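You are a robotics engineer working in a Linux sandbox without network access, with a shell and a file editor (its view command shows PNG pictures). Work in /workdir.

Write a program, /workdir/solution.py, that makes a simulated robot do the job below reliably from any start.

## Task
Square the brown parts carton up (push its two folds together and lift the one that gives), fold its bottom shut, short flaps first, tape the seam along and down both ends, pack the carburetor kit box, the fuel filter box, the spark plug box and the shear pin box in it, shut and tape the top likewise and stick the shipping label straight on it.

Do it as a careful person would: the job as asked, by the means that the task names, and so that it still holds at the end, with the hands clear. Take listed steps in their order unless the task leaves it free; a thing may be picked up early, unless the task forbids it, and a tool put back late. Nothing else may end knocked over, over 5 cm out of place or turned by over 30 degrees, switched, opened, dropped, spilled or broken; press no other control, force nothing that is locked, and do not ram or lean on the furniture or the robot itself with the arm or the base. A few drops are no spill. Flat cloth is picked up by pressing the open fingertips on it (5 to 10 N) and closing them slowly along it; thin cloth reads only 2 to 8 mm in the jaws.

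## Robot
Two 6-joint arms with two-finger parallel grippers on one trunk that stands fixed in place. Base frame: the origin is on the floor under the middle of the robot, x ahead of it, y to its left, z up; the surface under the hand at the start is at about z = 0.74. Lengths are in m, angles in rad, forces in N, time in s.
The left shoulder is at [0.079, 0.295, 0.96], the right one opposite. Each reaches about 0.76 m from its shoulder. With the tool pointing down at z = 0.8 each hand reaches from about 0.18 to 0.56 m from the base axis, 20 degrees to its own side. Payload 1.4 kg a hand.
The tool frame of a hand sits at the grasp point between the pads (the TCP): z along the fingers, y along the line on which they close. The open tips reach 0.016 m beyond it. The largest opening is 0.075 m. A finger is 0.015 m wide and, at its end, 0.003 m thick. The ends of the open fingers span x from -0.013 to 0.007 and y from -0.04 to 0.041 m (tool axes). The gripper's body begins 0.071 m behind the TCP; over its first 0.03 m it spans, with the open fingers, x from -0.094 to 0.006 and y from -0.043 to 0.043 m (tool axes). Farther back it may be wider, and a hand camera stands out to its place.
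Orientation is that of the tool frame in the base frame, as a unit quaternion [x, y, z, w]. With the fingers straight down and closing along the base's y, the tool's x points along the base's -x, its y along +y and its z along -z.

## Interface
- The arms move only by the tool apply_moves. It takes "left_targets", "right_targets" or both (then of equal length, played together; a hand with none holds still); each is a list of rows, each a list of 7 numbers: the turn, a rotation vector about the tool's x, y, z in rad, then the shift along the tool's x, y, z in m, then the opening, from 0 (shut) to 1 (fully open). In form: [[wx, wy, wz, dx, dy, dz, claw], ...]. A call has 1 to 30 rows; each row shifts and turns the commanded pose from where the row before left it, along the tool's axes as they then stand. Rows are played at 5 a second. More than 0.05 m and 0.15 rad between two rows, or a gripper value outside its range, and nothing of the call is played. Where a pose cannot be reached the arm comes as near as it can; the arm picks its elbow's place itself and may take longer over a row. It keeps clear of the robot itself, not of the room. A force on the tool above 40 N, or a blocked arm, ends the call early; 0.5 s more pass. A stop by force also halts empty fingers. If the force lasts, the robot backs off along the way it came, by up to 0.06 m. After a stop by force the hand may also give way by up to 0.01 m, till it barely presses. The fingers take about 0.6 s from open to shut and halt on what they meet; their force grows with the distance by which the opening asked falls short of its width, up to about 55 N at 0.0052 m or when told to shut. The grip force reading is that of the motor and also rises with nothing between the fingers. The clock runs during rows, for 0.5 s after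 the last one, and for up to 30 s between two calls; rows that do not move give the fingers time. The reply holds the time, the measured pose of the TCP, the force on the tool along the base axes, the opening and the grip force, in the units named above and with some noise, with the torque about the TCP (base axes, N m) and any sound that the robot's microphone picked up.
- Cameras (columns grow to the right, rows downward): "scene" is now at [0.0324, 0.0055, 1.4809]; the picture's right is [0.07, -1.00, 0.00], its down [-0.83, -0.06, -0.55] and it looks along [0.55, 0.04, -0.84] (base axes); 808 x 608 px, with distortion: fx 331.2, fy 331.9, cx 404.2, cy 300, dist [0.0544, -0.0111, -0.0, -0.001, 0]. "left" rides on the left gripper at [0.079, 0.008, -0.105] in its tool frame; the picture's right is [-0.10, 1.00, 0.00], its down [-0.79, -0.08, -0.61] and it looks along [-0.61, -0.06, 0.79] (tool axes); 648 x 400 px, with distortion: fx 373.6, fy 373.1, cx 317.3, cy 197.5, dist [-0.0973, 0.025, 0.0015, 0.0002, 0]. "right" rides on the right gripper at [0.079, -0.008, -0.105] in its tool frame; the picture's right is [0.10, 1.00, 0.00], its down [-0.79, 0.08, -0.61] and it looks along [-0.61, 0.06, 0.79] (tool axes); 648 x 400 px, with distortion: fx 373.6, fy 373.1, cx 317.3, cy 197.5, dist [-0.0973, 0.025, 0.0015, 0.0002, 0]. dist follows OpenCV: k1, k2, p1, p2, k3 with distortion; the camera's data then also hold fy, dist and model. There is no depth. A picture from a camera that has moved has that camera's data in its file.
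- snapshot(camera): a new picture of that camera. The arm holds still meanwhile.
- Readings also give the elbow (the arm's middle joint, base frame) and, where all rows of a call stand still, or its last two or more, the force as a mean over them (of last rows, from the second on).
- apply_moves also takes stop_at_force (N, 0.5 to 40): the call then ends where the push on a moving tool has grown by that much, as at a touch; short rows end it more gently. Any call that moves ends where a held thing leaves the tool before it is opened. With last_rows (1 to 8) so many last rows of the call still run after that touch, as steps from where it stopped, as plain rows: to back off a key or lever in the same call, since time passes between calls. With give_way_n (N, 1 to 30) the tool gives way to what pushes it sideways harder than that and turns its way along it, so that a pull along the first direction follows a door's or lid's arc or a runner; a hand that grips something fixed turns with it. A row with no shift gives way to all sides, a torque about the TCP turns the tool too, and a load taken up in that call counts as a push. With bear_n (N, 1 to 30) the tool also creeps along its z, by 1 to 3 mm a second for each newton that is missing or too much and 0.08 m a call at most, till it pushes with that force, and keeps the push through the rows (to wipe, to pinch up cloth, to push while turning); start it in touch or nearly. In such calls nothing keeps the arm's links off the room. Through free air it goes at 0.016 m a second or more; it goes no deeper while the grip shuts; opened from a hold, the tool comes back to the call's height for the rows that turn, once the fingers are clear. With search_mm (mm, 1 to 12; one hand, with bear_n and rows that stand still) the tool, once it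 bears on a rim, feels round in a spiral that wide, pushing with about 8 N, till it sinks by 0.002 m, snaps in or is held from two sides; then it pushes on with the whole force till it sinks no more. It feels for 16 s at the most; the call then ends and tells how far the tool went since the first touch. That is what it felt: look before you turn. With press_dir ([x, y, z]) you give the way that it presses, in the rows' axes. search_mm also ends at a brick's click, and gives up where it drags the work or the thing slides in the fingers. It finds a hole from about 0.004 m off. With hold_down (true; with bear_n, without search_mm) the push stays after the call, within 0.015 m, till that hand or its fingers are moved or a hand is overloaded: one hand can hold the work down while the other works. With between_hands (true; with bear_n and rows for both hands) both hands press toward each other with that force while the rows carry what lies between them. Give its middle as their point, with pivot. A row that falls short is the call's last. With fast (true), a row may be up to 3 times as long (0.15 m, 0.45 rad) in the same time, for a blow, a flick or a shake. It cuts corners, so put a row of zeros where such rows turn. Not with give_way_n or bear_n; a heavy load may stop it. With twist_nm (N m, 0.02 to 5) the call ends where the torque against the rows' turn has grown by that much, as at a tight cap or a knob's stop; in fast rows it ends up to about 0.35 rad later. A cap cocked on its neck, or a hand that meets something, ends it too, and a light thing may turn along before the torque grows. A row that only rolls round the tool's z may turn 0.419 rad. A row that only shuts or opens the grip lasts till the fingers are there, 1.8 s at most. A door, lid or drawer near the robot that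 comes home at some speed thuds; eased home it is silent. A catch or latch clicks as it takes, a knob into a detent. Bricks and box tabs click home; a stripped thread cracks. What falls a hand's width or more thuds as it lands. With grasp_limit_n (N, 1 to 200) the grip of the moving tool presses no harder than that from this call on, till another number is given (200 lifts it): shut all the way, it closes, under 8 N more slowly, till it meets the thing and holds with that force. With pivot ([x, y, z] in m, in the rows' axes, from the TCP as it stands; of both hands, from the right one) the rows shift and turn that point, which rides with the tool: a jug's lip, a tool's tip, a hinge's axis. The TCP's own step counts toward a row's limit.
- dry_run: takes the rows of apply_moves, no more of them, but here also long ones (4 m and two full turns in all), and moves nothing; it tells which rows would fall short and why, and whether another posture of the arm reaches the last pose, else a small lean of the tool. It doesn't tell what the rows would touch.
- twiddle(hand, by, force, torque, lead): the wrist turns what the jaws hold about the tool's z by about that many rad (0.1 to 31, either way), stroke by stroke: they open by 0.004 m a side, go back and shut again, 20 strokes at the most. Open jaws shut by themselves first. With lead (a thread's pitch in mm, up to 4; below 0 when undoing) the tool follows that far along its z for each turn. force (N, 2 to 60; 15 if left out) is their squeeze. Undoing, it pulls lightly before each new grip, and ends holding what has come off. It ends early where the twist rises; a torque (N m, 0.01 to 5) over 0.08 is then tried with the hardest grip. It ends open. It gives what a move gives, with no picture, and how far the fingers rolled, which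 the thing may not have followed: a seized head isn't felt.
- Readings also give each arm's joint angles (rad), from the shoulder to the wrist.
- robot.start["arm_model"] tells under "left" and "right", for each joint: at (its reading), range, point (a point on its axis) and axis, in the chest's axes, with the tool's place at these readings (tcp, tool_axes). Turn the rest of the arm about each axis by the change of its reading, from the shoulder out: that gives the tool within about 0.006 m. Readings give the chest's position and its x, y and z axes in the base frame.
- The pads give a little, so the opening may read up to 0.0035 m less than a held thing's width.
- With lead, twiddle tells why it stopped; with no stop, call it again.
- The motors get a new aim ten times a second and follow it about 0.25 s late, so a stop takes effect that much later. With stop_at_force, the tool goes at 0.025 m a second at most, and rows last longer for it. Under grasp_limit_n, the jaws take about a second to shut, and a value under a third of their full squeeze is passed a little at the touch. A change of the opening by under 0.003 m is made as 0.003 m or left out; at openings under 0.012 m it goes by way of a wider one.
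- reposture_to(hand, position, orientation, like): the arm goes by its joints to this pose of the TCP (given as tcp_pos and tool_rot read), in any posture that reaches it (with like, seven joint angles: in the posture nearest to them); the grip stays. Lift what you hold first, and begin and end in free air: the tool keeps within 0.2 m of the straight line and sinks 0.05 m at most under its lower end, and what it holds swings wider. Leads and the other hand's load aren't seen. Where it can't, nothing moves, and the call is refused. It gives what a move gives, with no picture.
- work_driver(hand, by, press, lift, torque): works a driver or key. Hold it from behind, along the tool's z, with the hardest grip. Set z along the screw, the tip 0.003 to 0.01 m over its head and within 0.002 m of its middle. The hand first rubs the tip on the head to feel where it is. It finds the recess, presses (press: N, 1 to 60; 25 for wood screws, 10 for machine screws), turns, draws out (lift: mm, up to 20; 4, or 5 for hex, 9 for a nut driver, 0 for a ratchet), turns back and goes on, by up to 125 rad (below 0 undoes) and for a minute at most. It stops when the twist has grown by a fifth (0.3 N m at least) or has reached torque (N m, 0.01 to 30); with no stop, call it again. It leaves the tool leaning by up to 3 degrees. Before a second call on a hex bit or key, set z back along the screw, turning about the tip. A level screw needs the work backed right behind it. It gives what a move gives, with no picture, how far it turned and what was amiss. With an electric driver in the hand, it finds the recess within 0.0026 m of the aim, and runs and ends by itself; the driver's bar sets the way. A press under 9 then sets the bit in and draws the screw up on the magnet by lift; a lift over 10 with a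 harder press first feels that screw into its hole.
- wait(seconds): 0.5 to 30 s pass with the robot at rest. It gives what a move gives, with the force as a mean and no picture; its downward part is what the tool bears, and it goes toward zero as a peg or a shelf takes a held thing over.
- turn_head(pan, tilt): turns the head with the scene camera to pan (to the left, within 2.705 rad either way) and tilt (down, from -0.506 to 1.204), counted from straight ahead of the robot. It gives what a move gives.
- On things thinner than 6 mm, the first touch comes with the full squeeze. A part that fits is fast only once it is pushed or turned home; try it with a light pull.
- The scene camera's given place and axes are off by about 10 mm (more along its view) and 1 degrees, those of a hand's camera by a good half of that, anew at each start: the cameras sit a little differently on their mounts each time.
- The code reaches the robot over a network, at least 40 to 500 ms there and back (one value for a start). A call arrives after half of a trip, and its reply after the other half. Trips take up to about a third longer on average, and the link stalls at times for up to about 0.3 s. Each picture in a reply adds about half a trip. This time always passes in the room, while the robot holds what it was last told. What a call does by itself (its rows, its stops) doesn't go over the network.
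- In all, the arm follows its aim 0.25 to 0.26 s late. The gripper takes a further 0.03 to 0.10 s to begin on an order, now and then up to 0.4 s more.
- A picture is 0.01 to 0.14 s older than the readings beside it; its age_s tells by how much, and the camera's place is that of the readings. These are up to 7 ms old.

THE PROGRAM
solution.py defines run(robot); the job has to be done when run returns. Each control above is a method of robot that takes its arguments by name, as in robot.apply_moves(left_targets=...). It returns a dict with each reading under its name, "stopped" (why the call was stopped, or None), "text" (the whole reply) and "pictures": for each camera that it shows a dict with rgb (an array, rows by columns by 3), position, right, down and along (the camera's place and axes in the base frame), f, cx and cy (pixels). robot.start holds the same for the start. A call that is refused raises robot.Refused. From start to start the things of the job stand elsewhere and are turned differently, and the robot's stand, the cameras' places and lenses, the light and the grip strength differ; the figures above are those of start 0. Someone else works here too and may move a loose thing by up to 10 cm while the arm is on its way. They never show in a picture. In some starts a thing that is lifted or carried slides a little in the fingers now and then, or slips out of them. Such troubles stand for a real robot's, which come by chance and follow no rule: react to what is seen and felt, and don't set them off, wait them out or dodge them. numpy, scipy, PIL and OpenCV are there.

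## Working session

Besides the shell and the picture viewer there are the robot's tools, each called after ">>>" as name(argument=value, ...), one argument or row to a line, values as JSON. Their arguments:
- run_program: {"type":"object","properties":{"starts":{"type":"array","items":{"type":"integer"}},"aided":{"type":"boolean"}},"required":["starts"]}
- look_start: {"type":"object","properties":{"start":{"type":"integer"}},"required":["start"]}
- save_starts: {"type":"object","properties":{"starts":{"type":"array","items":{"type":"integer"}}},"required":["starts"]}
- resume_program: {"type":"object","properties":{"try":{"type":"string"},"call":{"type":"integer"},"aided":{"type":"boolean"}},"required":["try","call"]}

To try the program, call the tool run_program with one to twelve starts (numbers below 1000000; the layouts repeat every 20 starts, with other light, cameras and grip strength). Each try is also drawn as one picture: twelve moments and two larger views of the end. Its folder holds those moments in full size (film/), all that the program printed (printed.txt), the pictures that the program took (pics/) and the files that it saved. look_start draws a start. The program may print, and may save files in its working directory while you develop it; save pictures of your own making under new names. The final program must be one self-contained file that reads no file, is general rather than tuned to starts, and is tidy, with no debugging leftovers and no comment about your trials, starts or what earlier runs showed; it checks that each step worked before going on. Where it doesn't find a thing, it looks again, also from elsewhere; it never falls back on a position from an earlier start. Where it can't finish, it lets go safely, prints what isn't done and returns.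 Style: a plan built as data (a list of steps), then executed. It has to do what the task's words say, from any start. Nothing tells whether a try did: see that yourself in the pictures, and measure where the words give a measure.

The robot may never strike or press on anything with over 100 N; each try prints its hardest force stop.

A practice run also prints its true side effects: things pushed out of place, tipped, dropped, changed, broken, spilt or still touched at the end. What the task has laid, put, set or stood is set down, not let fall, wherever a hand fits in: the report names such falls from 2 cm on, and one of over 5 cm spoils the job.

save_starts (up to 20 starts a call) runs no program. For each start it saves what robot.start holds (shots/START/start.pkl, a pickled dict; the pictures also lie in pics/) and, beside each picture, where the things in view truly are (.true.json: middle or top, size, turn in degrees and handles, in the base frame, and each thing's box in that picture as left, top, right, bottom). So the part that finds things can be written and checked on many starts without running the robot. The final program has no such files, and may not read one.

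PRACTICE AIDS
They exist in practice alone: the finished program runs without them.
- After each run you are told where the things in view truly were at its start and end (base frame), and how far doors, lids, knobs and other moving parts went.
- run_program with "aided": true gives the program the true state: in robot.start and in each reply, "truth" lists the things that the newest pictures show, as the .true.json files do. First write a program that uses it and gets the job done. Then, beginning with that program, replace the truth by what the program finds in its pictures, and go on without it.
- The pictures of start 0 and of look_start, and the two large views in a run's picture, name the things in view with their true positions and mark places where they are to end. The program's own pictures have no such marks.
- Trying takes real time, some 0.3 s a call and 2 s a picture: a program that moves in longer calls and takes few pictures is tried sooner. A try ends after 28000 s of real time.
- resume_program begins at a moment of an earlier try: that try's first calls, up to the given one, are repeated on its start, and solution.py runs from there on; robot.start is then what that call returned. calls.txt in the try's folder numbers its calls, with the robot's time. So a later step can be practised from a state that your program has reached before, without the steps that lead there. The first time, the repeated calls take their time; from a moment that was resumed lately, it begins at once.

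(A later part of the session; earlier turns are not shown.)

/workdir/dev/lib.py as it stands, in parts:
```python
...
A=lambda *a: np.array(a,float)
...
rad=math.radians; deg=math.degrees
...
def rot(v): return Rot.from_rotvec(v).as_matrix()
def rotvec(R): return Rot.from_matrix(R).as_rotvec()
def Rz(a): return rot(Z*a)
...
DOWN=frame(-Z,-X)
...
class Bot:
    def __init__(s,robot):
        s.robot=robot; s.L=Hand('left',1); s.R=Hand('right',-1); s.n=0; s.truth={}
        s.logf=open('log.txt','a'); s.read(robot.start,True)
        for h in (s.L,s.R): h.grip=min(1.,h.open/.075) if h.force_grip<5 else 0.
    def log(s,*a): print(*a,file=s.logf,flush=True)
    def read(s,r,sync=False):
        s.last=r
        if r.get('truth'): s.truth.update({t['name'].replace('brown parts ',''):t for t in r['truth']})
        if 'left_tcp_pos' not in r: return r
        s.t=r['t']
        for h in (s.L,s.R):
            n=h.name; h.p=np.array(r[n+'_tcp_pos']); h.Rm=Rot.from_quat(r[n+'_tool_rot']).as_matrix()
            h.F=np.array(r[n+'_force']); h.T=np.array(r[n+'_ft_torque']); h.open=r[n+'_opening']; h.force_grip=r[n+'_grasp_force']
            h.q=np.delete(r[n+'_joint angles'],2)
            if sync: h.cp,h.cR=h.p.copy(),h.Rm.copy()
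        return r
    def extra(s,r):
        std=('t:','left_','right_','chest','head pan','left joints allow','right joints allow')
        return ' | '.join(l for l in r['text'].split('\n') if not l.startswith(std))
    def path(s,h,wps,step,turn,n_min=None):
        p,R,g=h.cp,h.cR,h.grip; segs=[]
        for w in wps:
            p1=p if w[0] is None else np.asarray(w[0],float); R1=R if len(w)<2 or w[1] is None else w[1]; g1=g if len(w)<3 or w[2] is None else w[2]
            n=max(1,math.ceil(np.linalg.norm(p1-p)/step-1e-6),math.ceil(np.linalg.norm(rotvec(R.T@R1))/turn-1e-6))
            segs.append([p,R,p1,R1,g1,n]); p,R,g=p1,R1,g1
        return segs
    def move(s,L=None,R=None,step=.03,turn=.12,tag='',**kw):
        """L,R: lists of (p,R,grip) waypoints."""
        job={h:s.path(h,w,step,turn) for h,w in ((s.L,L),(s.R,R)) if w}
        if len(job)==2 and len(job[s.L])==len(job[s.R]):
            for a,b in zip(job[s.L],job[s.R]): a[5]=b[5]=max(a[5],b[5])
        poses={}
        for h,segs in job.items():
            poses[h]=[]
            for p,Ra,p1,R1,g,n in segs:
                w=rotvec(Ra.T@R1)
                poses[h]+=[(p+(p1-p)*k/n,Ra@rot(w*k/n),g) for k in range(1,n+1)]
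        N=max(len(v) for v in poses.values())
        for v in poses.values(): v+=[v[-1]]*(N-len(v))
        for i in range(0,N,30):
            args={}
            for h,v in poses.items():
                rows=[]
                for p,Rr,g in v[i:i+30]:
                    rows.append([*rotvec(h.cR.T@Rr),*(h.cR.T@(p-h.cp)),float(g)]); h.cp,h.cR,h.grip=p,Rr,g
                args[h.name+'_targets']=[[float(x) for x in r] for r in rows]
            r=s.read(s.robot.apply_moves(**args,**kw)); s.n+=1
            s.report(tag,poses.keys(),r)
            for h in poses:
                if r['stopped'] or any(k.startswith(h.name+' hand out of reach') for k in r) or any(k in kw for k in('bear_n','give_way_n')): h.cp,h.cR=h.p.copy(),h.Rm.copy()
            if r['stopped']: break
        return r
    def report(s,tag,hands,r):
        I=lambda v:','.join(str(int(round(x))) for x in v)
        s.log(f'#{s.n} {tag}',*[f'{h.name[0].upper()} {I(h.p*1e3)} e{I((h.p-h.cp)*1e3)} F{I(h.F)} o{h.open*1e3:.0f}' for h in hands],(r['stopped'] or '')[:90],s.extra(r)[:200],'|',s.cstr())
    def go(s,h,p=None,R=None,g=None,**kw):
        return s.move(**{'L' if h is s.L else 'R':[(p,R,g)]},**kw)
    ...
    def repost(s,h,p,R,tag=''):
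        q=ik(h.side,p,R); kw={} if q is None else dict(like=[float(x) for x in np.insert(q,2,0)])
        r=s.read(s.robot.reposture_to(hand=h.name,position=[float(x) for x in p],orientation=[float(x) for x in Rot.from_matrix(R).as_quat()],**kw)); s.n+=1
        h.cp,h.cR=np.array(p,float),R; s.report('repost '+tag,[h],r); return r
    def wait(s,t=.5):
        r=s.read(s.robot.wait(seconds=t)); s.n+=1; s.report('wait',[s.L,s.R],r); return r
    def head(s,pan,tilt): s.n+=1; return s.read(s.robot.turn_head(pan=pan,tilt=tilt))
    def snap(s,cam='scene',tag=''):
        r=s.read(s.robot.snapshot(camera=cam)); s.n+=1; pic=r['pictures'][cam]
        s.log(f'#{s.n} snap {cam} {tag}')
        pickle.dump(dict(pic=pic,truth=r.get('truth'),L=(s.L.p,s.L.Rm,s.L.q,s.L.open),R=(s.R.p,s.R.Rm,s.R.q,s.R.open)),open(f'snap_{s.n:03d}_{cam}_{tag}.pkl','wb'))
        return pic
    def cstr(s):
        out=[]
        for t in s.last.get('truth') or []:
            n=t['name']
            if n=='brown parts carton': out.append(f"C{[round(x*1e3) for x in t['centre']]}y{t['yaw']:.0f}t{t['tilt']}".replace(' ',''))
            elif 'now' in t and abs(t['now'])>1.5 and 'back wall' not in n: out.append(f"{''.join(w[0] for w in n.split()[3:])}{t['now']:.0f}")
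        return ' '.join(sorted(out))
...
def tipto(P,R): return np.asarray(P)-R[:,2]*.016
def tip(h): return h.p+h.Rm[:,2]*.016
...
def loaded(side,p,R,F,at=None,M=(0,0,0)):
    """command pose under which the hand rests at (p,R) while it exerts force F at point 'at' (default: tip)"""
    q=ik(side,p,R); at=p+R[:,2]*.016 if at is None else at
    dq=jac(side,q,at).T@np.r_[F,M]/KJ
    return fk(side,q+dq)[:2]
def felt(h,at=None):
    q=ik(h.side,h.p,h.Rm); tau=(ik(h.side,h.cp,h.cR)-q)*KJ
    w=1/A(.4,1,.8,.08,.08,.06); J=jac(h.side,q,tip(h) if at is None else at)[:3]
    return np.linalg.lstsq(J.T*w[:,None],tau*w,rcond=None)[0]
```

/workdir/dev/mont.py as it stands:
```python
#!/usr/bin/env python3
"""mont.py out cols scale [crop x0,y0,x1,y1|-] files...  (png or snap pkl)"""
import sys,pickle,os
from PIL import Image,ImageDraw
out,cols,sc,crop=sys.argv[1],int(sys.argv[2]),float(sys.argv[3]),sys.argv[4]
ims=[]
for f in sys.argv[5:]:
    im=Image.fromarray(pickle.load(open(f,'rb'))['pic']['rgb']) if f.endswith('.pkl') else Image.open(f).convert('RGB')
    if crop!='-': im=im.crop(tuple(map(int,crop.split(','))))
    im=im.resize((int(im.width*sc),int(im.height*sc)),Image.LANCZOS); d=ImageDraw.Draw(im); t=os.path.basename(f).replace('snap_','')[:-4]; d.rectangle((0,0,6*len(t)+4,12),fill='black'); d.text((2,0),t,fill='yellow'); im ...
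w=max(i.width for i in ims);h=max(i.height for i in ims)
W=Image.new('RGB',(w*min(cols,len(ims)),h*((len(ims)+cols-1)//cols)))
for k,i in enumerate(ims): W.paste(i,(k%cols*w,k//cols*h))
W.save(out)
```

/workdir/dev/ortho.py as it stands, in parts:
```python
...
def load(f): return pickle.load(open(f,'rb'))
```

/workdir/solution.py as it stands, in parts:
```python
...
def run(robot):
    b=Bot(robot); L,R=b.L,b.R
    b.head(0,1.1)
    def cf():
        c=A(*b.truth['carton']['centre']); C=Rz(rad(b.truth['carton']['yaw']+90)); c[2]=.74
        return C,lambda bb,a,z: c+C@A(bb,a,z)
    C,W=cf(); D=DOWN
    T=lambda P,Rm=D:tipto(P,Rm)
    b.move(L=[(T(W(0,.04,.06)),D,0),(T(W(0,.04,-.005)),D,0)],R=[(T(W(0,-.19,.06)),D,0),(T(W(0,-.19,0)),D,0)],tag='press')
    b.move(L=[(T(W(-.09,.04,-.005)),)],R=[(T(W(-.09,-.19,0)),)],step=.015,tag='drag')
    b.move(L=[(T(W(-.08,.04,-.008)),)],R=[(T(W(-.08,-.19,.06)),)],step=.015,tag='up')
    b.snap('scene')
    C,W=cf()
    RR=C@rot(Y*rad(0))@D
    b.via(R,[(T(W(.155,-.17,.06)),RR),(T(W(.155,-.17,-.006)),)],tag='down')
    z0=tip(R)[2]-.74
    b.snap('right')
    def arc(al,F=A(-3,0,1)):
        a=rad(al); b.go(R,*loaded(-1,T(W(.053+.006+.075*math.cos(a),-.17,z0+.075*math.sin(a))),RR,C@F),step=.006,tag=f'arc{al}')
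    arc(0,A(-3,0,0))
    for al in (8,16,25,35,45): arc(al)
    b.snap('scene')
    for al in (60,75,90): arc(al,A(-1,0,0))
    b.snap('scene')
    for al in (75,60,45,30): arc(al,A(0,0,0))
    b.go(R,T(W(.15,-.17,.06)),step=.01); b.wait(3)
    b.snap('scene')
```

```bash
cd /workdir; cut -c1-200 runs/013_start8/log.txt; python3 dev/mont.py pics/a.png 3 0.75 - runs/013_start8/snap_*.pkl
```

```text
#2 press L 434,53,765 e4,-2,14 F2,-1,6 o0 R 434,-172,767 e4,3,11 F0,0,6 o0   | C[430,15,742]y-90t0 lw2
#3 drag L 372,48,767 e32,-7,16 F6,-2,8 o0 R 373,-169,768 e33,6,12 F5,0,5 o0   | C[378,15,742]y-90t0 lw2
#4 up L 373,49,767 e23,-6,19 F-2,2,7 o0 R 346,-178,810 e-4,-4,-6 F0,0,-4 o0   | C[377,14,742]y-90t0 lw2
#5 snap scene 
#6 down R 534,-153,822 e2,3,72 F-7,-1,1 o0  right hand out of reach, approached as far as the arm can: row 7 (row 7: the arm can't take that pose from this posture; short by 0.009 m and 0.0 rad) | C[3
#7 snap right 
#8 arc0 R 479,-163,811 e-11,-6,-11 F10,2,-1 o0   | C[377,14,742]y-90t0 lw2
#9 arc8 R 481,-162,824 e-8,-5,-12 F-2,0,-2 o0   | C[377,14,742]y-90t0 lw2
#10 arc16 R 488,-161,832 e0,-4,-14 F-5,-1,-2 o0   | C[377,14,742]y-90t0 lw2
#11 arc25 R 487,-160,842 e3,-3,-15 F-4,-2,-2 o0   | C[377,14,742]y-90t0 lw2
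#12 arc35 R 482,-160,857 e5,-3,-12 F6,2,0 o0   | C[377,14,742]y-90t0 lw2
#13 arc45 R 466,-163,869 e-3,-6,-10 F6,1,1 o0   | C[377,14,742]y-90t0 lw2
#14 snap scene 
#15 arc60 R 460,-162,880 e-7,-6,-8 F12,3,1 o0   | C[377,14,742]y-90t0 lw2
#16 arc75 R 441,-162,888 e-8,-5,-7 F8,2,0 o0   | C[377,14,742]y-90t0 lw2
#17 arc90 R 423,-161,893 e-6,-5,-5 F6,2,-1 o0   | C[377,14,742]y-90t0 lw2
#18 snap scene 
#19 arc75 R 447,-157,894 e-8,-1,0 F-7,-1,-1 o0   | C[377,14,742]y-90t0 lw2
#20 arc60 R 465,-157,887 e-9,-1,0 F-9,-2,-2 o0   | C[377,14,742]y-90t0 lw2
#21 arc45 R 480,-158,874 e-9,-1,-2 F-8,-2,-2 o0   | C[377,14,742]y-90t0 lw2
#22 arc30 R 492,-156,858 e-9,0,-1 F-13,-4,-1 o0   | C[376,14,742]y-90t0 lw2
#23  R 532,-151,802 e5,5,-14 F-1,0,-1 o0   | C[376,14,742]y-90t0 lw2
#24 wait L 372,49,767 e22,-6,19 F0,2,7 o0 R 532,-152,803 e5,4,-13 F-1,1,-2 o0   | C[376,14,742]y-90t0 lw2
#25 snap scene 
```

View /workdir/pics/a.png

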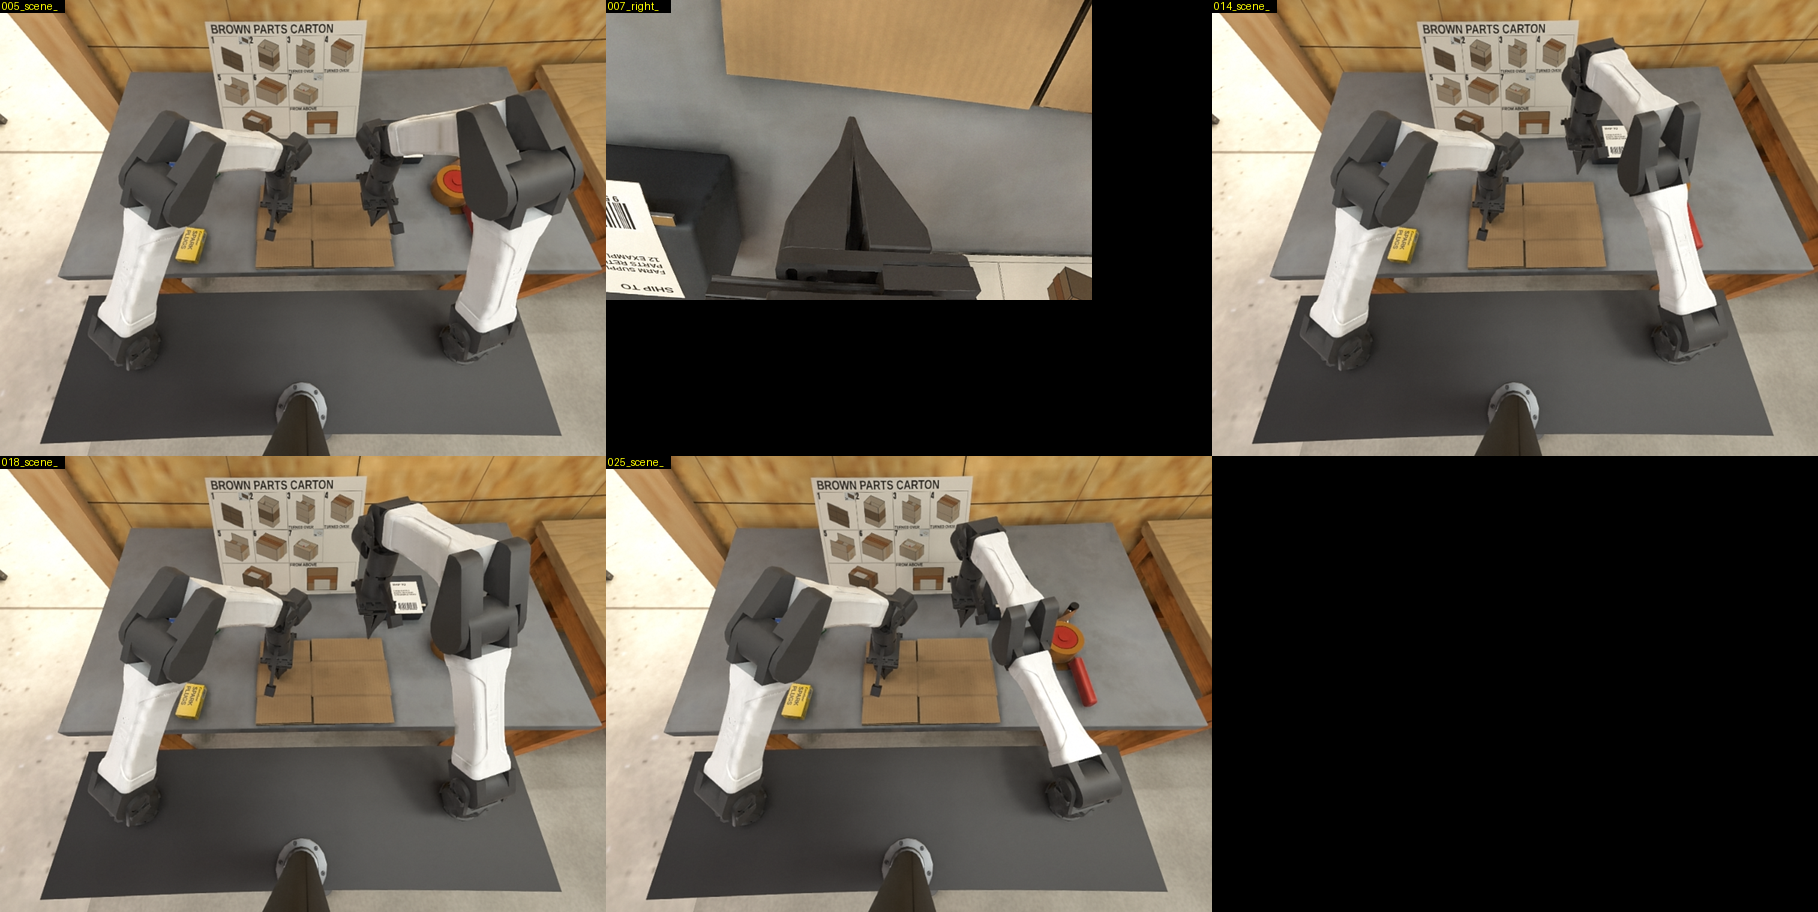

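```bash
cd /workdir; python3 - <<'EOF'
s=open('solution.py').read()
s=s.replace("W(-.09,.04,-.005)","W(-.12,.04,-.005)").replace("W(-.09,-.19,0)","W(-.12,-.19,0)").replace("W(-.08,.04,-.008)","W(-.09,.04,-.008)").replace("W(-.08,-.19,.06)","W(-.09,-.19,.06)")
s=s.replace("W(.155,-.17,.06)","W(.15,-.17,.05)").replace("W(.155,-.17,-.006)","W(.15,-.17,-.006)")
open('solution.py','w').write(s)
EOF
```

```text
(no output)
```

>>> run_program(
  starts=[8],
  aided=true,
)

```text
start 8: the program ran to its end; ended at 33 s after 25 calls; force stops 0; side effects: parcel left is still touched; picture: runs/014_start8/film.png
truly, at the start (base frame, m): brown parts carton middle [0.43, 0.015, 0.742], turned -90.0 degrees; carburetor kit box middle [0.516, 0.378, 0.757], turned -5.0 degrees; brown parts carton inside top [0.383, 0.015, 0.818], turned -90.0 degrees; fuel filter box middle [0.53, 0.284, 0.761], turned -42.0 degrees; spark plug box middle [0.313, 0.286, 0.753], turned 172.0 degrees; shear pin box middle [0.327, 0.404, 0.755], turned -26.0 degrees; shipping label middle [0.6, -0.305, 0.815], turned -90.0 degrees; brown parts carton back bottom flap middle [0.339, -0.135, 0.751], turned to 0.0 degrees (shut 90.0, open 0.0); brown parts carton front bottom flap middle [0.339, 0.015, 0.742], turned to 0.0 degrees (shut 90.0, open 0.0); brown parts carton left bottom flap middle [0.343, 0.045, 0.748], turned to 0.0 degrees (shut 90.0, open 0.0); brown parts carton back wall middle [0.43, -0.135, 0.751], turned to 178.0 degrees (shut 90.0, open 0.0); brown parts carton left wall middle [0.43, 0.045, 0.748], turned to 2.0 degrees (shut 90.0, open 0.0); brown parts carton left top flap middle [0.517, 0.045, 0.748], turned to 0.0 degrees (shut 90.0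, open 0.0); brown parts carton back top flap middle [0.521, -0.135, 0.751], turned to 0.0 degrees (shut 90.0, open 0.0); brown parts carton front top flap middle [0.521, 0.015, 0.742], turned to 0.0 degrees (shut 90.0, open 0.0)
truly, at the end (base frame, m): brown parts carton middle [0.345, 0.015, 0.742], turned -94.0 degrees; carburetor kit box middle [0.516, 0.378, 0.757], turned -5.0 degrees; brown parts carton inside top [0.298, 0.019, 0.818], turned -94.0 degrees; fuel filter box middle [0.53, 0.284, 0.761], turned -42.0 degrees; spark plug box middle [0.313, 0.286, 0.753], turned 172.0 degrees; shear pin box middle [0.327, 0.404, 0.755], turned -26.0 degrees; shipping label middle [0.6, -0.305, 0.815], turned -90.0 degrees; brown parts carton left wall middle [0.347, 0.045, 0.748], turned to 2.0 degrees (shut 90.0, open 0.0); brown parts carton left top flap middle [0.434, 0.039, 0.748], turned to 0.0 degrees (shut 90.0, open 0.0); brown parts carton left bottom flap middle [0.26, 0.052, 0.748], turned to 0.0 degrees (shut 90.0, open 0.0); brown parts carton front top flap middle [0.436, 0.009, 0.742], turned to 0.0 degrees (shut 90.0, open 0.0); brown parts carton back top flap middle [0.425, -0.141, 0.752], turned to -1.1 degrees (shut 90.0, open 0.0); brown parts carton front bottom flap middle [0.254, 0.022, 0.742], turned to 0.0 degrees (shut 90.0, open 0.0); brown parts carton back wall middle [0.334, -0.134, 0.751], turned to 178.0 degrees (shut 90.0, open 0.0); label feeder middle [0.626, -0.305, 0.777], turned -90.0 degrees; brown parts carton back bottom flap middle [0.243, -0.128, 0.751], turned to 0.0 degrees (shut 90.0, open 0.0)
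truly, parts that move: brown parts carton back bottom flap turns from 90 (shut) to 0 (open) degrees: 0 at the start, 0 to 0 on the way, 0 at the end; brown parts carton front bottom flap turns from 90 (shut) to 0 (open) degrees: 0 at the start, 0 to 0 on the way, 0 at the end; brown parts carton left bottom flap turns from 90 (shut) to 0 (open) degrees: 0 at the start, 0 to 0 on the way, 0 at the end; brown parts carton back wall turns from 90 (shut) to 0 (open) degrees: 178 at the start, 178 to 178 on the way, 178 at the end; brown parts carton left wall turns from 90 (shut) to 0 (open) degrees: 2 at the start, 2 to 2 on the way, 2 at the end; brown parts carton left top flap turns from 90 (shut) to 0 (open) degrees: 0 at the start, 0 to 0 on the way, 0 at the end; brown parts carton back top flap turns from 90 (shut) to 0 (open) degrees: 0 at the start, -1.1 to 0 on the way, -1.1 at the end; brown parts carton front top flap turns from 90 (shut) to 0 (open) degrees: 0 at the start, 0 to 0 on the way, 0 at the end
```

```bash
cd /workdir; cut -c1-200 $(dev/last)/log.txt; python3 dev/mont.py pics/a.png 3 0.75 - $(dev/last)/snap_*.pkl
```

```text
#2 press L 434,53,765 e4,-2,14 F0,0,6 o0 R 433,-172,767 e3,3,11 F0,0,5 o0   | C[430,15,742]y-90t0 lw2
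#3 drag L 346,47,768 e36,-8,16 F7,-2,8 o0 R 346,-168,768 e36,7,12 F6,0,6 o0   | C[353,14,742]y-90t0 lw2
#4 up L 350,49,766 e10,-6,18 F-3,2,8 o0 R 336,-177,810 e-4,-2,-6 F-1,0,-3 o0   | C[352,14,742]y-90t0 lw2
#5 snap scene 
#6 down R 507,-154,758 e5,2,7 F0,0,2 o0   | C[352,14,742]y-90t0 lw2
#7 snap right 
#8 arc0 R 482,-156,756 e20,2,0 F10,2,-1 o0   | C[351,15,742]y-91t0 lw2
#9 arc8 R 469,-161,760 e6,-3,-10 F-1,-2,-1 o0   | C[346,15,742]y-94t0 lw2
#10 arc16 R 463,-162,773 e2,-5,-7 F9,2,-2 o0   | C[345,15,742]y-94t0 lw2
#11 arc25 R 458,-161,785 e1,-3,-6 F6,1,-1 o0   | C[345,15,742]y-94t0 lw2
#12 arc35 R 451,-161,797 e1,-3,-6 F6,2,-2 o0   | C[345,15,742]y-94t0 lw2
#13 arc45 R 442,-162,807 e0,-4,-5 F6,2,-1 o0   | C[345,15,742]y-94t0 lw2
#14 snap scene 
#15 arc60 R 441,-160,817 e0,-3,-5 F4,0,0 o0   | C[345,15,742]y-94t0 lw2
#16 arc75 R 422,-160,825 e-1,-3,-5 F5,1,-1 o0   | C[345,15,742]y-94t0 lw2
#17 arc90 R 404,-159,828 e0,-2,-4 F6,1,-2 o0   | C[345,15,742]y-94t0 lw2
#18 snap scene 
#19 arc75 R 428,-154,832 e-3,2,2 F-4,-1,1 o0   | C[345,15,742]y-94t0 lw2
#20 arc60 R 447,-154,824 e-1,1,2 F-9,-3,1 o0   | C[345,15,742]y-94t0 lw2
#21 arc45 R 462,-154,813 e-2,2,3 F-7,-1,0 o0   | C[345,15,742]y-94t0 lw2
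#22 arc30 R 475,-153,798 e-1,3,2 F-7,-1,0 o0   | C[345,15,742]y-94t0 lw2
#23  R 501,-154,820 e-1,2,4 F-10,-2,0 o0   | C[345,15,742]y-94t0 lw2
#24 wait L 346,50,766 e6,-5,18 F-2,1,9 o0 R 502,-154,820 e0,2,4 F-7,-2,0 o0   | C[345,15,742]y-94t0 lw2
#25 snap scene 
```

```bash
cd /workdir; head -8 runs/014_start8/calls.txt | cut -c1-150; cat > solution.py <<'EOF'
import sys; sys.path.insert(0,'/workdir/dev')
from lib import *
def run(robot):
    b=Bot(robot); L,R=b.L,b.R
    def cf():
        c=A(*b.truth['carton']['centre']); C=Rz(rad(b.truth['carton']['yaw']+90)); c[2]=.74
        return C,lambda bb,a,z: c+C@A(bb,a,z)
    C,W=cf(); D=DOWN
    T=lambda P,Rm=D:tipto(P,Rm)
    RR=C@D; RL=C@Rz(rad(0))@D
    b.move(L=[(T(W(0,.04,.05)),D,0),(T(W(-.02,-.065,.05)),RL,0),loaded(1,T(W(-.02,-.065,.012)),RL,A(0,0,-16))],R=[(T(W(.15,-.19,.05)),RR,0),(T(W(.15,-.19,-.006)),),(T(W(.15,-.19,-.004)),)],tag='down')
    z0=tip(R)[2]-.74
    def arc(al,F=A(-5,0,2)):
        a=rad(al); b.go(R,*loaded(-1,T(W(.053+.006+.075*math.cos(a),-.19,z0+.075*math.sin(a))),RR,C@F),step=.006,tag=f'arc{al}')
    arc(0,A(-6,0,0))
    b.snap('right')
    for al in (4,8,16,25): arc(al)
    b.snap('right')
    for al in (35,45): arc(al,A(-3,0,2))
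    b.snap('scene')
    for al in (60,75,90): arc(al,A(-2,0,0))
    b.snap('scene')
    for al in (75,60,45,30): arc(al,A(0,0,0))
    b.go(R,T(W(.15,-.17,.06)),step=.01); b.wait(3)
    b.snap('scene')
EOF
```

```text
1 1.1 s turn_head
2 4.3 s apply_moves
3 6.5 s apply_moves
4 8.1 s apply_moves
5 8.2 s snapshot
6 10.4 s apply_moves
7 10.5 s snapshot
8 12.5 s apply_moves
```

>>> resume_program(
  try="014_start8",
  call=5,
  aided=true,
)

```text
start 8: the program ran to its end; ended at 36 s after 22 calls; force stops 0; side effects: parcel left is still touched; picture: runs/015_start8/film.png
truly, at the start (base frame, m): brown parts carton middle [0.43, 0.015, 0.742], turned -90.0 degrees; carburetor kit box middle [0.516, 0.378, 0.757], turned -5.0 degrees; brown parts carton inside top [0.383, 0.015, 0.818], turned -90.0 degrees; fuel filter box middle [0.53, 0.284, 0.761], turned -42.0 degrees; spark plug box middle [0.313, 0.286, 0.753], turned 172.0 degrees; shear pin box middle [0.327, 0.404, 0.755], turned -26.0 degrees; shipping label middle [0.6, -0.305, 0.815], turned -90.0 degrees; brown parts carton back bottom flap middle [0.339, -0.135, 0.751], turned to 0.0 degrees (shut 90.0, open 0.0); brown parts carton front bottom flap middle [0.339, 0.015, 0.742], turned to 0.0 degrees (shut 90.0, open 0.0); brown parts carton left bottom flap middle [0.343, 0.045, 0.748], turned to 0.0 degrees (shut 90.0, open 0.0); brown parts carton back wall middle [0.43, -0.135, 0.751], turned to 178.0 degrees (shut 90.0, open 0.0); brown parts carton left wall middle [0.43, 0.045, 0.748], turned to 2.0 degrees (shut 90.0, open 0.0); brown parts carton left top flap middle [0.517, 0.045, 0.748], turned to 0.0 degrees (shut 90.0, open 0.0); brown parts carton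 back top flap middle [0.521, -0.135, 0.751], turned to 0.0 degrees (shut 90.0, open 0.0); brown parts carton front top flap middle [0.521, 0.015, 0.742], turned to 0.0 degrees (shut 90.0, open 0.0)
truly, at the end (base frame, m): brown parts carton middle [0.35, 0.014, 0.742], turned -92.0 degrees; carburetor kit box middle [0.516, 0.378, 0.757], turned -5.0 degrees; brown parts carton inside top [0.302, 0.016, 0.818], turned -92.0 degrees; fuel filter box middle [0.53, 0.284, 0.761], turned -42.0 degrees; spark plug box middle [0.313, 0.286, 0.753], turned 172.0 degrees; shear pin box middle [0.327, 0.404, 0.755], turned -26.0 degrees; shipping label middle [0.6, -0.305, 0.815], turned -90.0 degrees; brown parts carton left wall middle [0.351, 0.045, 0.748], turned to 2.0 degrees (shut 90.0, open 0.0); brown parts carton front bottom flap middle [0.258, 0.018, 0.742], turned to 0.0 degrees (shut 90.0, open 0.0); brown parts carton left bottom flap middle [0.263, 0.048, 0.748], turned to 0.0 degrees (shut 90.0, open 0.0); brown parts carton back top flap middle [0.435, -0.139, 0.751], turned to 0.5 degrees (shut 90.0, open 0.0); brown parts carton back wall middle [0.344, -0.135, 0.751], turned to 178.0 degrees (shut 90.0, open 0.0); brown parts carton front top flap middle [0.441, 0.011, 0.742], turned to 0.0 degrees (shut 90.0, open 0.0); brown parts carton back bottom flap middle [0.253, -0.132, 0.751], turned to 0.0 degrees (shut 90.0, open 0.0); brown parts carton left top flap middle [0.438, 0.041, 0.748], turned to 0.0 degrees (shut 90.0, open 0.0); label feeder middle [0.626, -0.305, 0.777], turned -90.0 degrees
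truly, parts that move: brown parts carton back bottom flap turns from 90 (shut) to 0 (open) degrees: 0 at the start, 0 to 0 on the way, 0 at the end; brown parts carton front bottom flap turns from 90 (shut) to 0 (open) degrees: 0 at the start, 0 to 0 on the way, 0 at the end; brown parts carton left bottom flap turns from 90 (shut) to 0 (open) degrees: 0 at the start, 0 to 0 on the way, 0 at the end; brown parts carton back wall turns from 90 (shut) to 0 (open) degrees: 178 at the start, 178 to 178 on the way, 178 at the end; brown parts carton left wall turns from 90 (shut) to 0 (open) degrees: 2 at the start, 2 to 2 on the way, 2 at the end; brown parts carton left top flap turns from 90 (shut) to 0 (open) degrees: 0 at the start, 0 to 0 on the way, 0 at the end; brown parts carton back top flap turns from 90 (shut) to 0 (open) degrees: 0 at the start, -13.8 to 0.5 on the way, 0.5 at the end; brown parts carton front top flap turns from 90 (shut) to 0 (open) degrees: 0 at the start, 0 to 0 on the way, 0 at the end
```

```bash
cd /workdir; cut -c1-200 $(dev/last)/log.txt; python3 dev/mont.py pics/a.png 3 0.75 - $(dev/last)/snap_*.pkl
```

```text
#1 down L 322,-42,766 e-2,-13,44 F-3,4,23 o0 R 509,-173,764 e7,3,12 F2,1,1 o0   | C[352,14,742]y-90t0 lw2
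#2 arc0 R 478,-177,763 e39,3,-1 F10,2,-3 o0   | C[350,14,742]y-92t0 btf-3 lw2
#3 snap right 
#4 arc4 R 478,-178,768 e30,1,-6 F-3,-1,-4 o0   | C[350,14,742]y-92t0 btf-6 lw2
#5 arc8 R 478,-178,771 e30,1,-8 F9,2,-6 o0   | C[350,14,742]y-92t0 btf-8 lw2
#6 arc16 R 476,-178,779 e30,1,-10 F8,1,-5 o0   | C[350,14,742]y-92t0 btf-14 lw2
#7 arc25 R 449,-180,803 e7,-2,2 F11,2,-2 o0   | C[350,14,742]y-92t0 lw2
#8 snap right 
#9 arc35 R 453,-177,813 e3,0,2 F6,1,-2 o0   | C[350,14,742]y-92t0 lw2
#10 arc45 R 446,-177,824 e3,0,3 F6,1,0 o0   | C[350,14,742]y-92t0 lw2
#11 snap scene 
#12 arc60 R 436,-177,830 e3,0,2 F9,2,-1 o0   | C[350,14,742]y-92t0 lw2
#13 arc75 R 418,-177,838 e2,0,2 F5,1,0 o0   | C[350,14,742]y-92t0 lw2
#14 arc90 R 399,-177,841 e3,1,2 F5,1,0 o0   | C[350,14,742]y-92t0 lw2
#15 snap scene 
#16 arc75 R 434,-173,846 e3,3,10 F1,2,0 o0   | C[350,14,742]y-92t0 lw2
#17 arc60 R 452,-172,838 e3,4,9 F-10,-3,0 o0   | C[350,14,742]y-92t0 lw2
#18 arc45 R 467,-173,826 e3,3,10 F-11,-2,0 o0   | C[350,14,742]y-92t0 lw2
#19 arc30 R 479,-172,812 e3,4,11 F-6,-1,0 o0   | C[350,14,742]y-92t0 lw2
#20  R 508,-156,828 e6,0,12 F-13,-3,0 o0   | C[350,14,742]y-92t0 lw2
#21 wait L 319,-42,766 e-5,-12,44 F-1,1,22 o0 R 508,-155,828 e6,1,12 F-7,-2,0 o0   | C[350,14,742]y-92t0 lw2
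#22 snap scene 
```

```bash
cd /workdir; python3 - <<'EOF'
s=open('dev/lib.py').read()
s=s.replace("""        for h in (s.L,s.R): h.grip=min(1.,h.open/.075) if h.force_grip<5 else 0.
""","""        for h in (s.L,s.R): h.grip=min(1.,h.open/.075) if h.force_grip<5 else 0.
        s.states={}
        if s.t>0:
            import glob
            best=None
            for f in sorted(glob.glob('/workdir/runs/*/state.pkl'))[::-1]:
                try: st=pickle.load(open(f,'rb'))
                except Exception: continue
                for t,v in st.items():
                    d=abs(t-s.t)*.001+np.linalg.norm(v['p'][0]-s.L.p)+np.linalg.norm(v['p'][1]-s.R.p)
                    if best is None or d<best[0]-1e-9: best=(d,v,f,t)
            if best and best[0]<.004:
                for h,c in zip((s.L,s.R),best[1]['c']): h.cp,h.cR,h.grip=c
                s.mem=best[1].get('mem',{}); s.truth={**best[1].get('truth',{}),**s.truth}
                s.log('resumed',best[2],best[3],s.t,round(best[0],4))
            else: s.log('NO STATE FOUND')
    mem={}
    def keep(s):
        s.states[s.t]=dict(p=(s.L.p,s.R.p),c=[(h.cp,h.cR,h.grip) for h in (s.L,s.R)],mem=dict(s.mem),truth=dict(s.truth))
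        pickle.dump(s.states,open('state.pkl','wb'))
""")
s=s.replace("""            if r['stopped']: break
""","""            s.keep()
            if r['stopped']: break
""")
s=s.replace("s.report('repost '+tag,[h],r); return r","s.report('repost '+tag,[h],r); s.keep(); return r")
s=s.replace("s.report('wait',[s.L,s.R],r); return r","s.report('wait',[s.L,s.R],r); s.keep(); return r")
s=s.replace("s.log(f'#{s.n} snap {cam} {tag}')","s.log(f'#{s.n} snap {cam} {tag}',s.cstr()); s.keep()")
s=s.replace("""elif 'now' in t and abs(t['now'])>1.5 and 'back wall' not in n: out.append(f"{''.join(w[0] for w in n.split()[3:])}{t['now']:.0f}")""","""elif 'now' in t and abs(t['now'])>1.5 and 'back wall' not in n: out.append(f"{''.join(w[0] for w in n.split()[3:])}{t['now']:.{int(abs(t['now'])<10)}f}")""")
open('dev/lib.py','w').write(s)
EOF
cat > solution.py <<'EOF'
import sys; sys.path.insert(0,'/workdir/dev')
from lib import *
def run(robot):
    b=Bot(robot); L,R=b.L,b.R
    b.head(0,1.1)
    def cf():
        c=A(*b.truth['carton']['centre']); C=Rz(rad(b.truth['carton']['yaw']+90)); c[2]=.74
        return C,lambda bb,a,z: c+C@A(bb,a,z)
    C,W=cf(); D=DOWN
    T=lambda P,Rm=D:tipto(P,Rm)
    b.move(L=[(T(W(0,.04,.06)),D,0),(T(W(0,.04,-.005)),D,0)],R=[(T(W(0,-.19,.06)),D,0),(T(W(0,-.19,0)),D,0)],tag='press')
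    b.move(L=[(T(W(-.12,.04,-.005)),)],R=[(T(W(-.12,-.19,0)),)],step=.015,tag='drag')
    b.move(L=[(T(W(-.09,.04,.06)),)],R=[(T(W(-.09,-.19,.06)),)],step=.015,tag='up')
    b.snap('scene')
    C,W=cf()
    RR=C@D; RL=C@Rz(rad(0))@D
    b.move(L=[(T(W(-.02,-.075,.05)),RL,0),(T(W(-.02,-.075,.005)),RL,0),loaded(1,T(W(-.02,-.075,.012)),RL,A(0,0,-24))],R=[(T(W(.15,-.18,.05)),RR,0),(T(W(.15,-.18,-.006)),),(T(W(.15,-.18,-.004)),)],tag='down')
    z0=tip(R)[2]-.74
    def arc(al,F=A(-10,0,2)):
        a=rad(al); b.go(R,*loaded(-1,T(W(.053+.006+.075*math.cos(a),-.18,z0+.075*math.sin(a))),RR,C@F),step=.006,tag=f'arc{al}'); b.log('    felt',felt(R).round(1))
    arc(0,A(-10,0,-1))
    for al in (4,8,12,16,20,25,30): arc(al)
    b.snap('right')
    for al in (35,45): arc(al,A(-6,0,2))
    b.snap('scene')
    for al in (60,75,90): arc(al,A(-4,0,0))
    b.snap('scene')
    for al in (75,60,45,30): arc(al,A(0,0,0))
    b.go(R,T(W(.15,-.17,.06)),step=.01); b.wait(3)
    b.snap('scene')
EOF
```

```text
(no output)
```

>>> run_program(
  starts=[8],
  aided=true,
)

```text
start 8: the program ran to its end; ended at 38 s after 29 calls; force stops 0; side effects: parcel back is still touched; picture: runs/016_start8/film.png
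truly, at the start (base frame, m): brown parts carton middle [0.43, 0.015, 0.742], turned -90.0 degrees; carburetor kit box middle [0.516, 0.378, 0.757], turned -5.0 degrees; brown parts carton inside top [0.383, 0.015, 0.818], turned -90.0 degrees; fuel filter box middle [0.53, 0.284, 0.761], turned -42.0 degrees; spark plug box middle [0.313, 0.286, 0.753], turned 172.0 degrees; shear pin box middle [0.327, 0.404, 0.755], turned -26.0 degrees; shipping label middle [0.6, -0.305, 0.815], turned -90.0 degrees; brown parts carton back bottom flap middle [0.339, -0.135, 0.751], turned to 0.0 degrees (shut 90.0, open 0.0); brown parts carton front bottom flap middle [0.339, 0.015, 0.742], turned to 0.0 degrees (shut 90.0, open 0.0); brown parts carton left bottom flap middle [0.343, 0.045, 0.748], turned to 0.0 degrees (shut 90.0, open 0.0); brown parts carton back wall middle [0.43, -0.135, 0.751], turned to 178.0 degrees (shut 90.0, open 0.0); brown parts carton left wall middle [0.43, 0.045, 0.748], turned to 2.0 degrees (shut 90.0, open 0.0); brown parts carton left top flap middle [0.517, 0.045, 0.748], turned to 0.0 degrees (shut 90.0, open 0.0); brown parts carton back top flap middle [0.521, -0.135, 0.751], turned to 0.0 degrees (shut 90.0, open 0.0); brown parts carton front top flap middle [0.521, 0.015, 0.742], turned to 0.0 degrees (shut 90.0, open 0.0)
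truly, at the end (base frame, m): brown parts carton middle [0.342, 0.02, 0.742], turned -98.0 degrees; carburetor kit box middle [0.516, 0.378, 0.757], turned -5.0 degrees; brown parts carton inside top [0.295, 0.026, 0.818], turned -98.0 degrees; fuel filter box middle [0.53, 0.284, 0.761], turned -42.0 degrees; spark plug box middle [0.313, 0.286, 0.753], turned 172.0 degrees; shear pin box middle [0.327, 0.404, 0.755], turned -26.0 degrees; shipping label middle [0.6, -0.305, 0.815], turned -90.0 degrees; brown parts carton back wall middle [0.322, -0.129, 0.751], turned to 178.0 degrees (shut 90.0, open 0.0); brown parts carton left wall middle [0.346, 0.05, 0.748], turned to 2.0 degrees (shut 90.0, open 0.0); brown parts carton front bottom flap middle [0.251, 0.032, 0.742], turned to 0.0 degrees (shut 90.0, open 0.0); brown parts carton back top flap middle [0.412, -0.141, 0.754], turned to -4.7 degrees (shut 90.0, open 0.0); brown parts carton front top flap middle [0.432, 0.008, 0.742], turned to 0.0 degrees (shut 90.0, open 0.0); brown parts carton back bottom flap middle [0.231, -0.116, 0.751], turned to 0.0 degrees (shut 90.0, open 0.0); brown parts carton left bottom flap middle [0.259, 0.061, 0.748], turned to 0.0 degrees (shut 90.0, open 0.0); brown parts carton left top flap middle [0.432, 0.038, 0.748], turned to 0.0 degrees (shut 90.0, open 0.0); label feeder middle [0.626, -0.305, 0.777], turned -90.0 degrees
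truly, parts that move: brown parts carton back bottom flap turns from 90 (shut) to 0 (open) degrees: 0 at the start, 0 to 0 on the way, 0 at the end; brown parts carton front bottom flap turns from 90 (shut) to 0 (open) degrees: 0 at the start, 0 to 0 on the way, 0 at the end; brown parts carton left bottom flap turns from 90 (shut) to 0 (open) degrees: 0 at the start, 0 to 0 on the way, 0 at the end; brown parts carton back wall turns from 90 (shut) to 0 (open) degrees: 178 at the start, 178 to 178 on the way, 178 at the end; brown parts carton left wall turns from 90 (shut) to 0 (open) degrees: 2 at the start, 2 to 2 on the way, 2 at the end; brown parts carton left top flap turns from 90 (shut) to 0 (open) degrees: 0 at the start, 0 to 0 on the way, 0 at the end; brown parts carton back top flap turns from 90 (shut) to 0 (open) degrees: 0 at the start, -18.7 to 0 on the way, -4.7 at the end; brown parts carton front top flap turns from 90 (shut) to 0 (open) degrees: 0 at the start, 0 to 0 on the way, 0 at the end
```

```bash
cd /workdir; cut -c1-200 $(dev/last)/log.txt; python3 dev/mont.py pics/a.png 3 0.75 - $(dev/last)/snap_*.pkl
```

```text
#2 press L 434,53,765 e4,-2,14 F0,0,6 o0 R 433,-172,767 e3,3,11 F0,0,5 o0   | C[430,15,742]y-90t0 lw2.0
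#3 drag L 346,47,768 e36,-8,16 F7,-2,8 o0 R 346,-168,768 e36,7,12 F6,0,6 o0   | C[353,14,742]y-90t0 lw2.0
#4 up L 339,59,808 e-1,4,-8 F2,-1,-3 o0 R 336,-176,810 e-4,-2,-6 F-1,0,-4 o0   | C[350,15,742]y-90t0 lw2.0
#5 snap scene  C[350,15,742]y-90t0 lw2.0
#6 down L 334,-60,768 e17,-35,69 F0,-1,23 o0 R 505,-163,756 e5,2,4 F0,0,2 o0   | C[350,15,742]y-90t0 lw2.0
#7 arc0 R 470,-168,755 e64,5,-2 F10,0,1 o0   | C[346,17,742]y-93t0 lw2.0
    felt [-8.2  0.4 -1.8]
#8 arc4 R 456,-172,758 e47,-1,-12 F4,-1,-2 o0   | C[343,19,742]y-96t0 btf-2.2 lw2.0
    felt [-6.4  0.9  2.2]
#9 arc8 R 456,-172,759 e47,-1,-17 F7,-1,-3 o0   | C[343,19,742]y-96t0 btf-2.5 lw2.0
    felt [-6.4  0.9  3.6]
#10 arc12 R 456,-172,764 e47,-1,-17 F9,0,-3 o0   | C[343,19,742]y-96t0 btf-6.1 lw2.0
    felt [-6.3  0.9  3.4]
#11 arc16 R 454,-173,768 e47,-2,-18 F11,1,-5 o0   | C[343,19,742]y-97t0 btf-9.4 lw2.0
    felt [-6.2  0.9  3.9]
#12 arc20 R 453,-173,772 e47,-2,-20 F8,-2,-4 o0   | C[343,19,742]y-97t0 btf-12 lw2.0
    felt [-6.2  0.9  4.2]
#13 arc25 R 448,-174,776 e44,-3,-22 F13,1,-6 o0   | C[342,19,742]y-98t0 btf-15 lw2.0
    felt [-5.9  1.1  5.2]
#14 arc30 R 447,-174,780 e46,-3,-24 F12,0,-4 o0   | C[342,20,742]y-98t0 btf-18 lw2.0
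    felt [-5.9  1.1  5.4]
#15 snap right  C[342,20,742]y-98t0 btf-18 lw2.0
#16 arc35 R 448,-174,786 e21,-5,-19 F12,0,-5 o0   | C[342,20,742]y-98t0 btf-19 lw2.0
    felt [-2.6  1.1  5.6]
#17 arc45 R 420,-172,807 e2,-3,-9 F7,1,-1 o0   | C[342,20,742]y-98t0 btf-4.7 lw2.0
    felt [0.1 0.5 1.7]
#18 snap scene  C[342,20,742]y-98t0 btf-4.7 lw2.0
#19 arc60 R 417,-170,814 e1,-2,-8 F6,1,-2 o0   | C[342,20,742]y-98t0 btf-4.7 lw2.0
    felt [0.4 0.2 0.6]
#20 arc75 R 417,-170,814 e19,-2,-15 F5,0,-1 o0  right hand out of reach, approached as far as the arm can: row 1 (row 1: the arm would meet the other arm; short by 0.004 m and 0.0 rad) | C[342,20,742]
    felt [0. 0. 0.]
#21 arc90 R 417,-170,814 e38,-1,-18 F5,2,0 o0  right hand out of reach, approached as far as the arm can: row 1 (row 1: the arm would meet the other arm; short by 0.006 m and 0.0 rad) | C[342,20,742]y
    felt [0. 0. 0.]
#22 snap scene  C[342,20,742]y-98t0 btf-4.7 lw2.0
#23 arc75 R 430,-165,827 e1,0,-1 F5,1,-2 o0   | C[342,20,742]y-98t0 btf-4.7 lw2.0
    felt [-0.1  0.2  0.1]
#24 arc60 R 446,-162,828 e0,3,7 F-6,-1,0 o0   | C[342,20,742]y-98t0 btf-4.7 lw2.0
    felt [-0.2 -0.1 -1.4]
#25 arc45 R 462,-160,817 e0,4,8 F-10,-2,0 o0   | C[342,20,742]y-98t0 btf-4.7 lw2.0
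    felt [-0.2 -0.3 -1.2]
#26 arc30 R 474,-161,802 e0,4,8 F-6,-2,1 o0   | C[342,20,742]y-98t0 btf-4.7 lw2.0
    felt [-0.3 -0.2 -0.9]
#27  R 500,-152,826 e0,3,10 F-8,-2,-1 o0   | C[342,20,742]y-98t0 btf-4.7 lw2.0
#28 wait L 320,-53,767 e2,-28,68 F-1,-1,24 o0 R 500,-152,826 e0,3,10 F-7,-2,-1 o0   | C[342,20,742]y-98t0 btf-4.7 lw2.0
#29 snap scene  C[342,20,742]y-98t0 btf-4.7 lw2.0
```

```bash
cd /workdir
cat > solution.py <<'EOF'
import sys; sys.path.insert(0,'/workdir/dev')
from lib import *
def run(robot):
    b=Bot(robot); L,R=b.L,b.R
    def dry(h,wps):
        p,Rm=h.cp,h.cR; rows=[]
        for p1,R1 in wps:
            rows.append([float(x) for x in (*rotvec(Rm.T@R1),*(Rm.T@(p1-p)),0)]); p,Rm=p1,R1
        return robot.dry_run(**{h.name+'_targets':rows})
    b.go(R,A(.3,-.45,.95))
    first=True
    for head,tilt,roll,y,z in [(0,0,0,0,.76),(0,0,0,0,.82),(0,0,0,0,.88),(0,0,90,0.1,.76),(0,0,90,0.1,.82),(0,0,-90,0.2,.76),(0,0,-90,.2,.82),(0,25,-90,0,.755),(0,25,0,0,.755),(0,45,-90,0,.755),(-45,45,-90,0,.755),(-45,45,90,0,.755),(-45,25,90,0,.755),(-90,45,90,0,.755),(-90,45,-90,0,.755),(0,0,-90,0.5,.76)]:
        Rm=Rz(rad(head))@rot(Y*rad(-tilt))@DOWN@Rz(rad(roll))
        r=dry(L,[(A(.4,y,.9),Rm),(A(.42,y,z),Rm),(A(.12,y,z),Rm)])
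        b.log(head,tilt,roll,y,z,r['text'][:330].replace('\n',' | '))
    b.head(0,1.2); b.snap('scene')
EOF
```

```text
(no output)
```

>>> run_program(
  starts=[8],
)

```text
start 8: the program ran to its end; ended at 6 s after 19 calls; force stops 0; side effects: none; picture: runs/017_start8/film.png
truly, at the start (base frame, m): brown parts carton middle [0.43, 0.015, 0.742], turned -90.0 degrees; carburetor kit box middle [0.516, 0.378, 0.757], turned -5.0 degrees; brown parts carton inside top [0.383, 0.015, 0.818], turned -90.0 degrees; fuel filter box middle [0.53, 0.284, 0.761], turned -42.0 degrees; spark plug box middle [0.313, 0.286, 0.753], turned 172.0 degrees; shear pin box middle [0.327, 0.404, 0.755], turned -26.0 degrees; shipping label middle [0.6, -0.305, 0.815], turned -90.0 degrees; brown parts carton back bottom flap middle [0.339, -0.135, 0.751], turned to 0.0 degrees (shut 90.0, open 0.0); brown parts carton front bottom flap middle [0.339, 0.015, 0.742], turned to 0.0 degrees (shut 90.0, open 0.0); brown parts carton left bottom flap middle [0.343, 0.045, 0.748], turned to 0.0 degrees (shut 90.0, open 0.0); brown parts carton back wall middle [0.43, -0.135, 0.751], turned to 178.0 degrees (shut 90.0, open 0.0); brown parts carton left wall middle [0.43, 0.045, 0.748], turned to 2.0 degrees (shut 90.0, open 0.0); brown parts carton left top flap middle [0.517, 0.045, 0.748], turned to 0.0 degrees (shut 90.0, open 0.0); brown parts carton back top flap middle [0.521, -0.135, 0.751], turned to 0.0 degrees (shut 90.0, open 0.0); brown parts carton front top flap middle [0.521, 0.015, 0.742], turned to 0.0 degrees (shut 90.0, open 0.0)
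truly, at the end (base frame, m): brown parts carton middle [0.43, 0.015, 0.742], turned -90.0 degrees; carburetor kit box middle [0.516, 0.378, 0.757], turned -5.0 degrees; brown parts carton inside top [0.383, 0.015, 0.818], turned -90.0 degrees; fuel filter box middle [0.53, 0.284, 0.761], turned -42.0 degrees; spark plug box middle [0.313, 0.286, 0.753], turned 172.0 degrees; shear pin box middle [0.327, 0.404, 0.755], turned -26.0 degrees; shipping label middle [0.6, -0.305, 0.815], turned -90.0 degrees; red tape gun middle [0.439, -0.441, 0.769], turned 2.0 degrees; brown parts carton left bottom flap middle [0.343, 0.045, 0.748], turned to 0.0 degrees (shut 90.0, open 0.0); brown parts carton left wall middle [0.43, 0.045, 0.748], turned to 2.0 degrees (shut 90.0, open 0.0); brown parts carton front bottom flap middle [0.339, 0.015, 0.742], turned to 0.0 degrees (shut 90.0, open 0.0); brown parts carton left top flap middle [0.517, 0.045, 0.748], turned to 0.0 degrees (shut 90.0, open 0.0); brown parts carton right bottom flap middle [0.343, -0.165, 0.744], turned to -0.0 degrees (shut 90.0, open 0.0); brown parts carton back bottom flap middle [0.339, -0.135, 0.751], turned to 0.0 degrees (shut 90.0, open 0.0); brown parts carton right wall middle [0.43, -0.165, 0.744], turned to 2.0 degrees (shut 90.0, open 0.0); brown parts carton front top flap middle [0.521, 0.015, 0.742], turned to 0.0 degrees (shut 90.0, open 0.0)
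truly, parts that move: brown parts carton back bottom flap turns from 90 (shut) to 0 (open) degrees: 0 at the start, 0 to 0 on the way, 0 at the end; brown parts carton front bottom flap turns from 90 (shut) to 0 (open) degrees: 0 at the start, 0 to 0 on the way, 0 at the end; brown parts carton left bottom flap turns from 90 (shut) to 0 (open) degrees: 0 at the start, 0 to 0 on the way, 0 at the end; brown parts carton back wall turns from 90 (shut) to 0 (open) degrees: 178 at the start, 178 to 178 on the way, 178 at the end; brown parts carton left wall turns from 90 (shut) to 0 (open) degrees: 2 at the start, 2 to 2 on the way, 2 at the end; brown parts carton left top flap turns from 90 (shut) to 0 (open) degrees: 0 at the start, 0 to 0 on the way, 0 at the end; brown parts carton back top flap turns from 90 (shut) to 0 (open) degrees: 0 at the start, 0 to 0 on the way, 0 at the end; brown parts carton front top flap turns from 90 (shut) to 0 (open) degrees: 0 at the start, 0 to 0 on the way, 0 at the end
```

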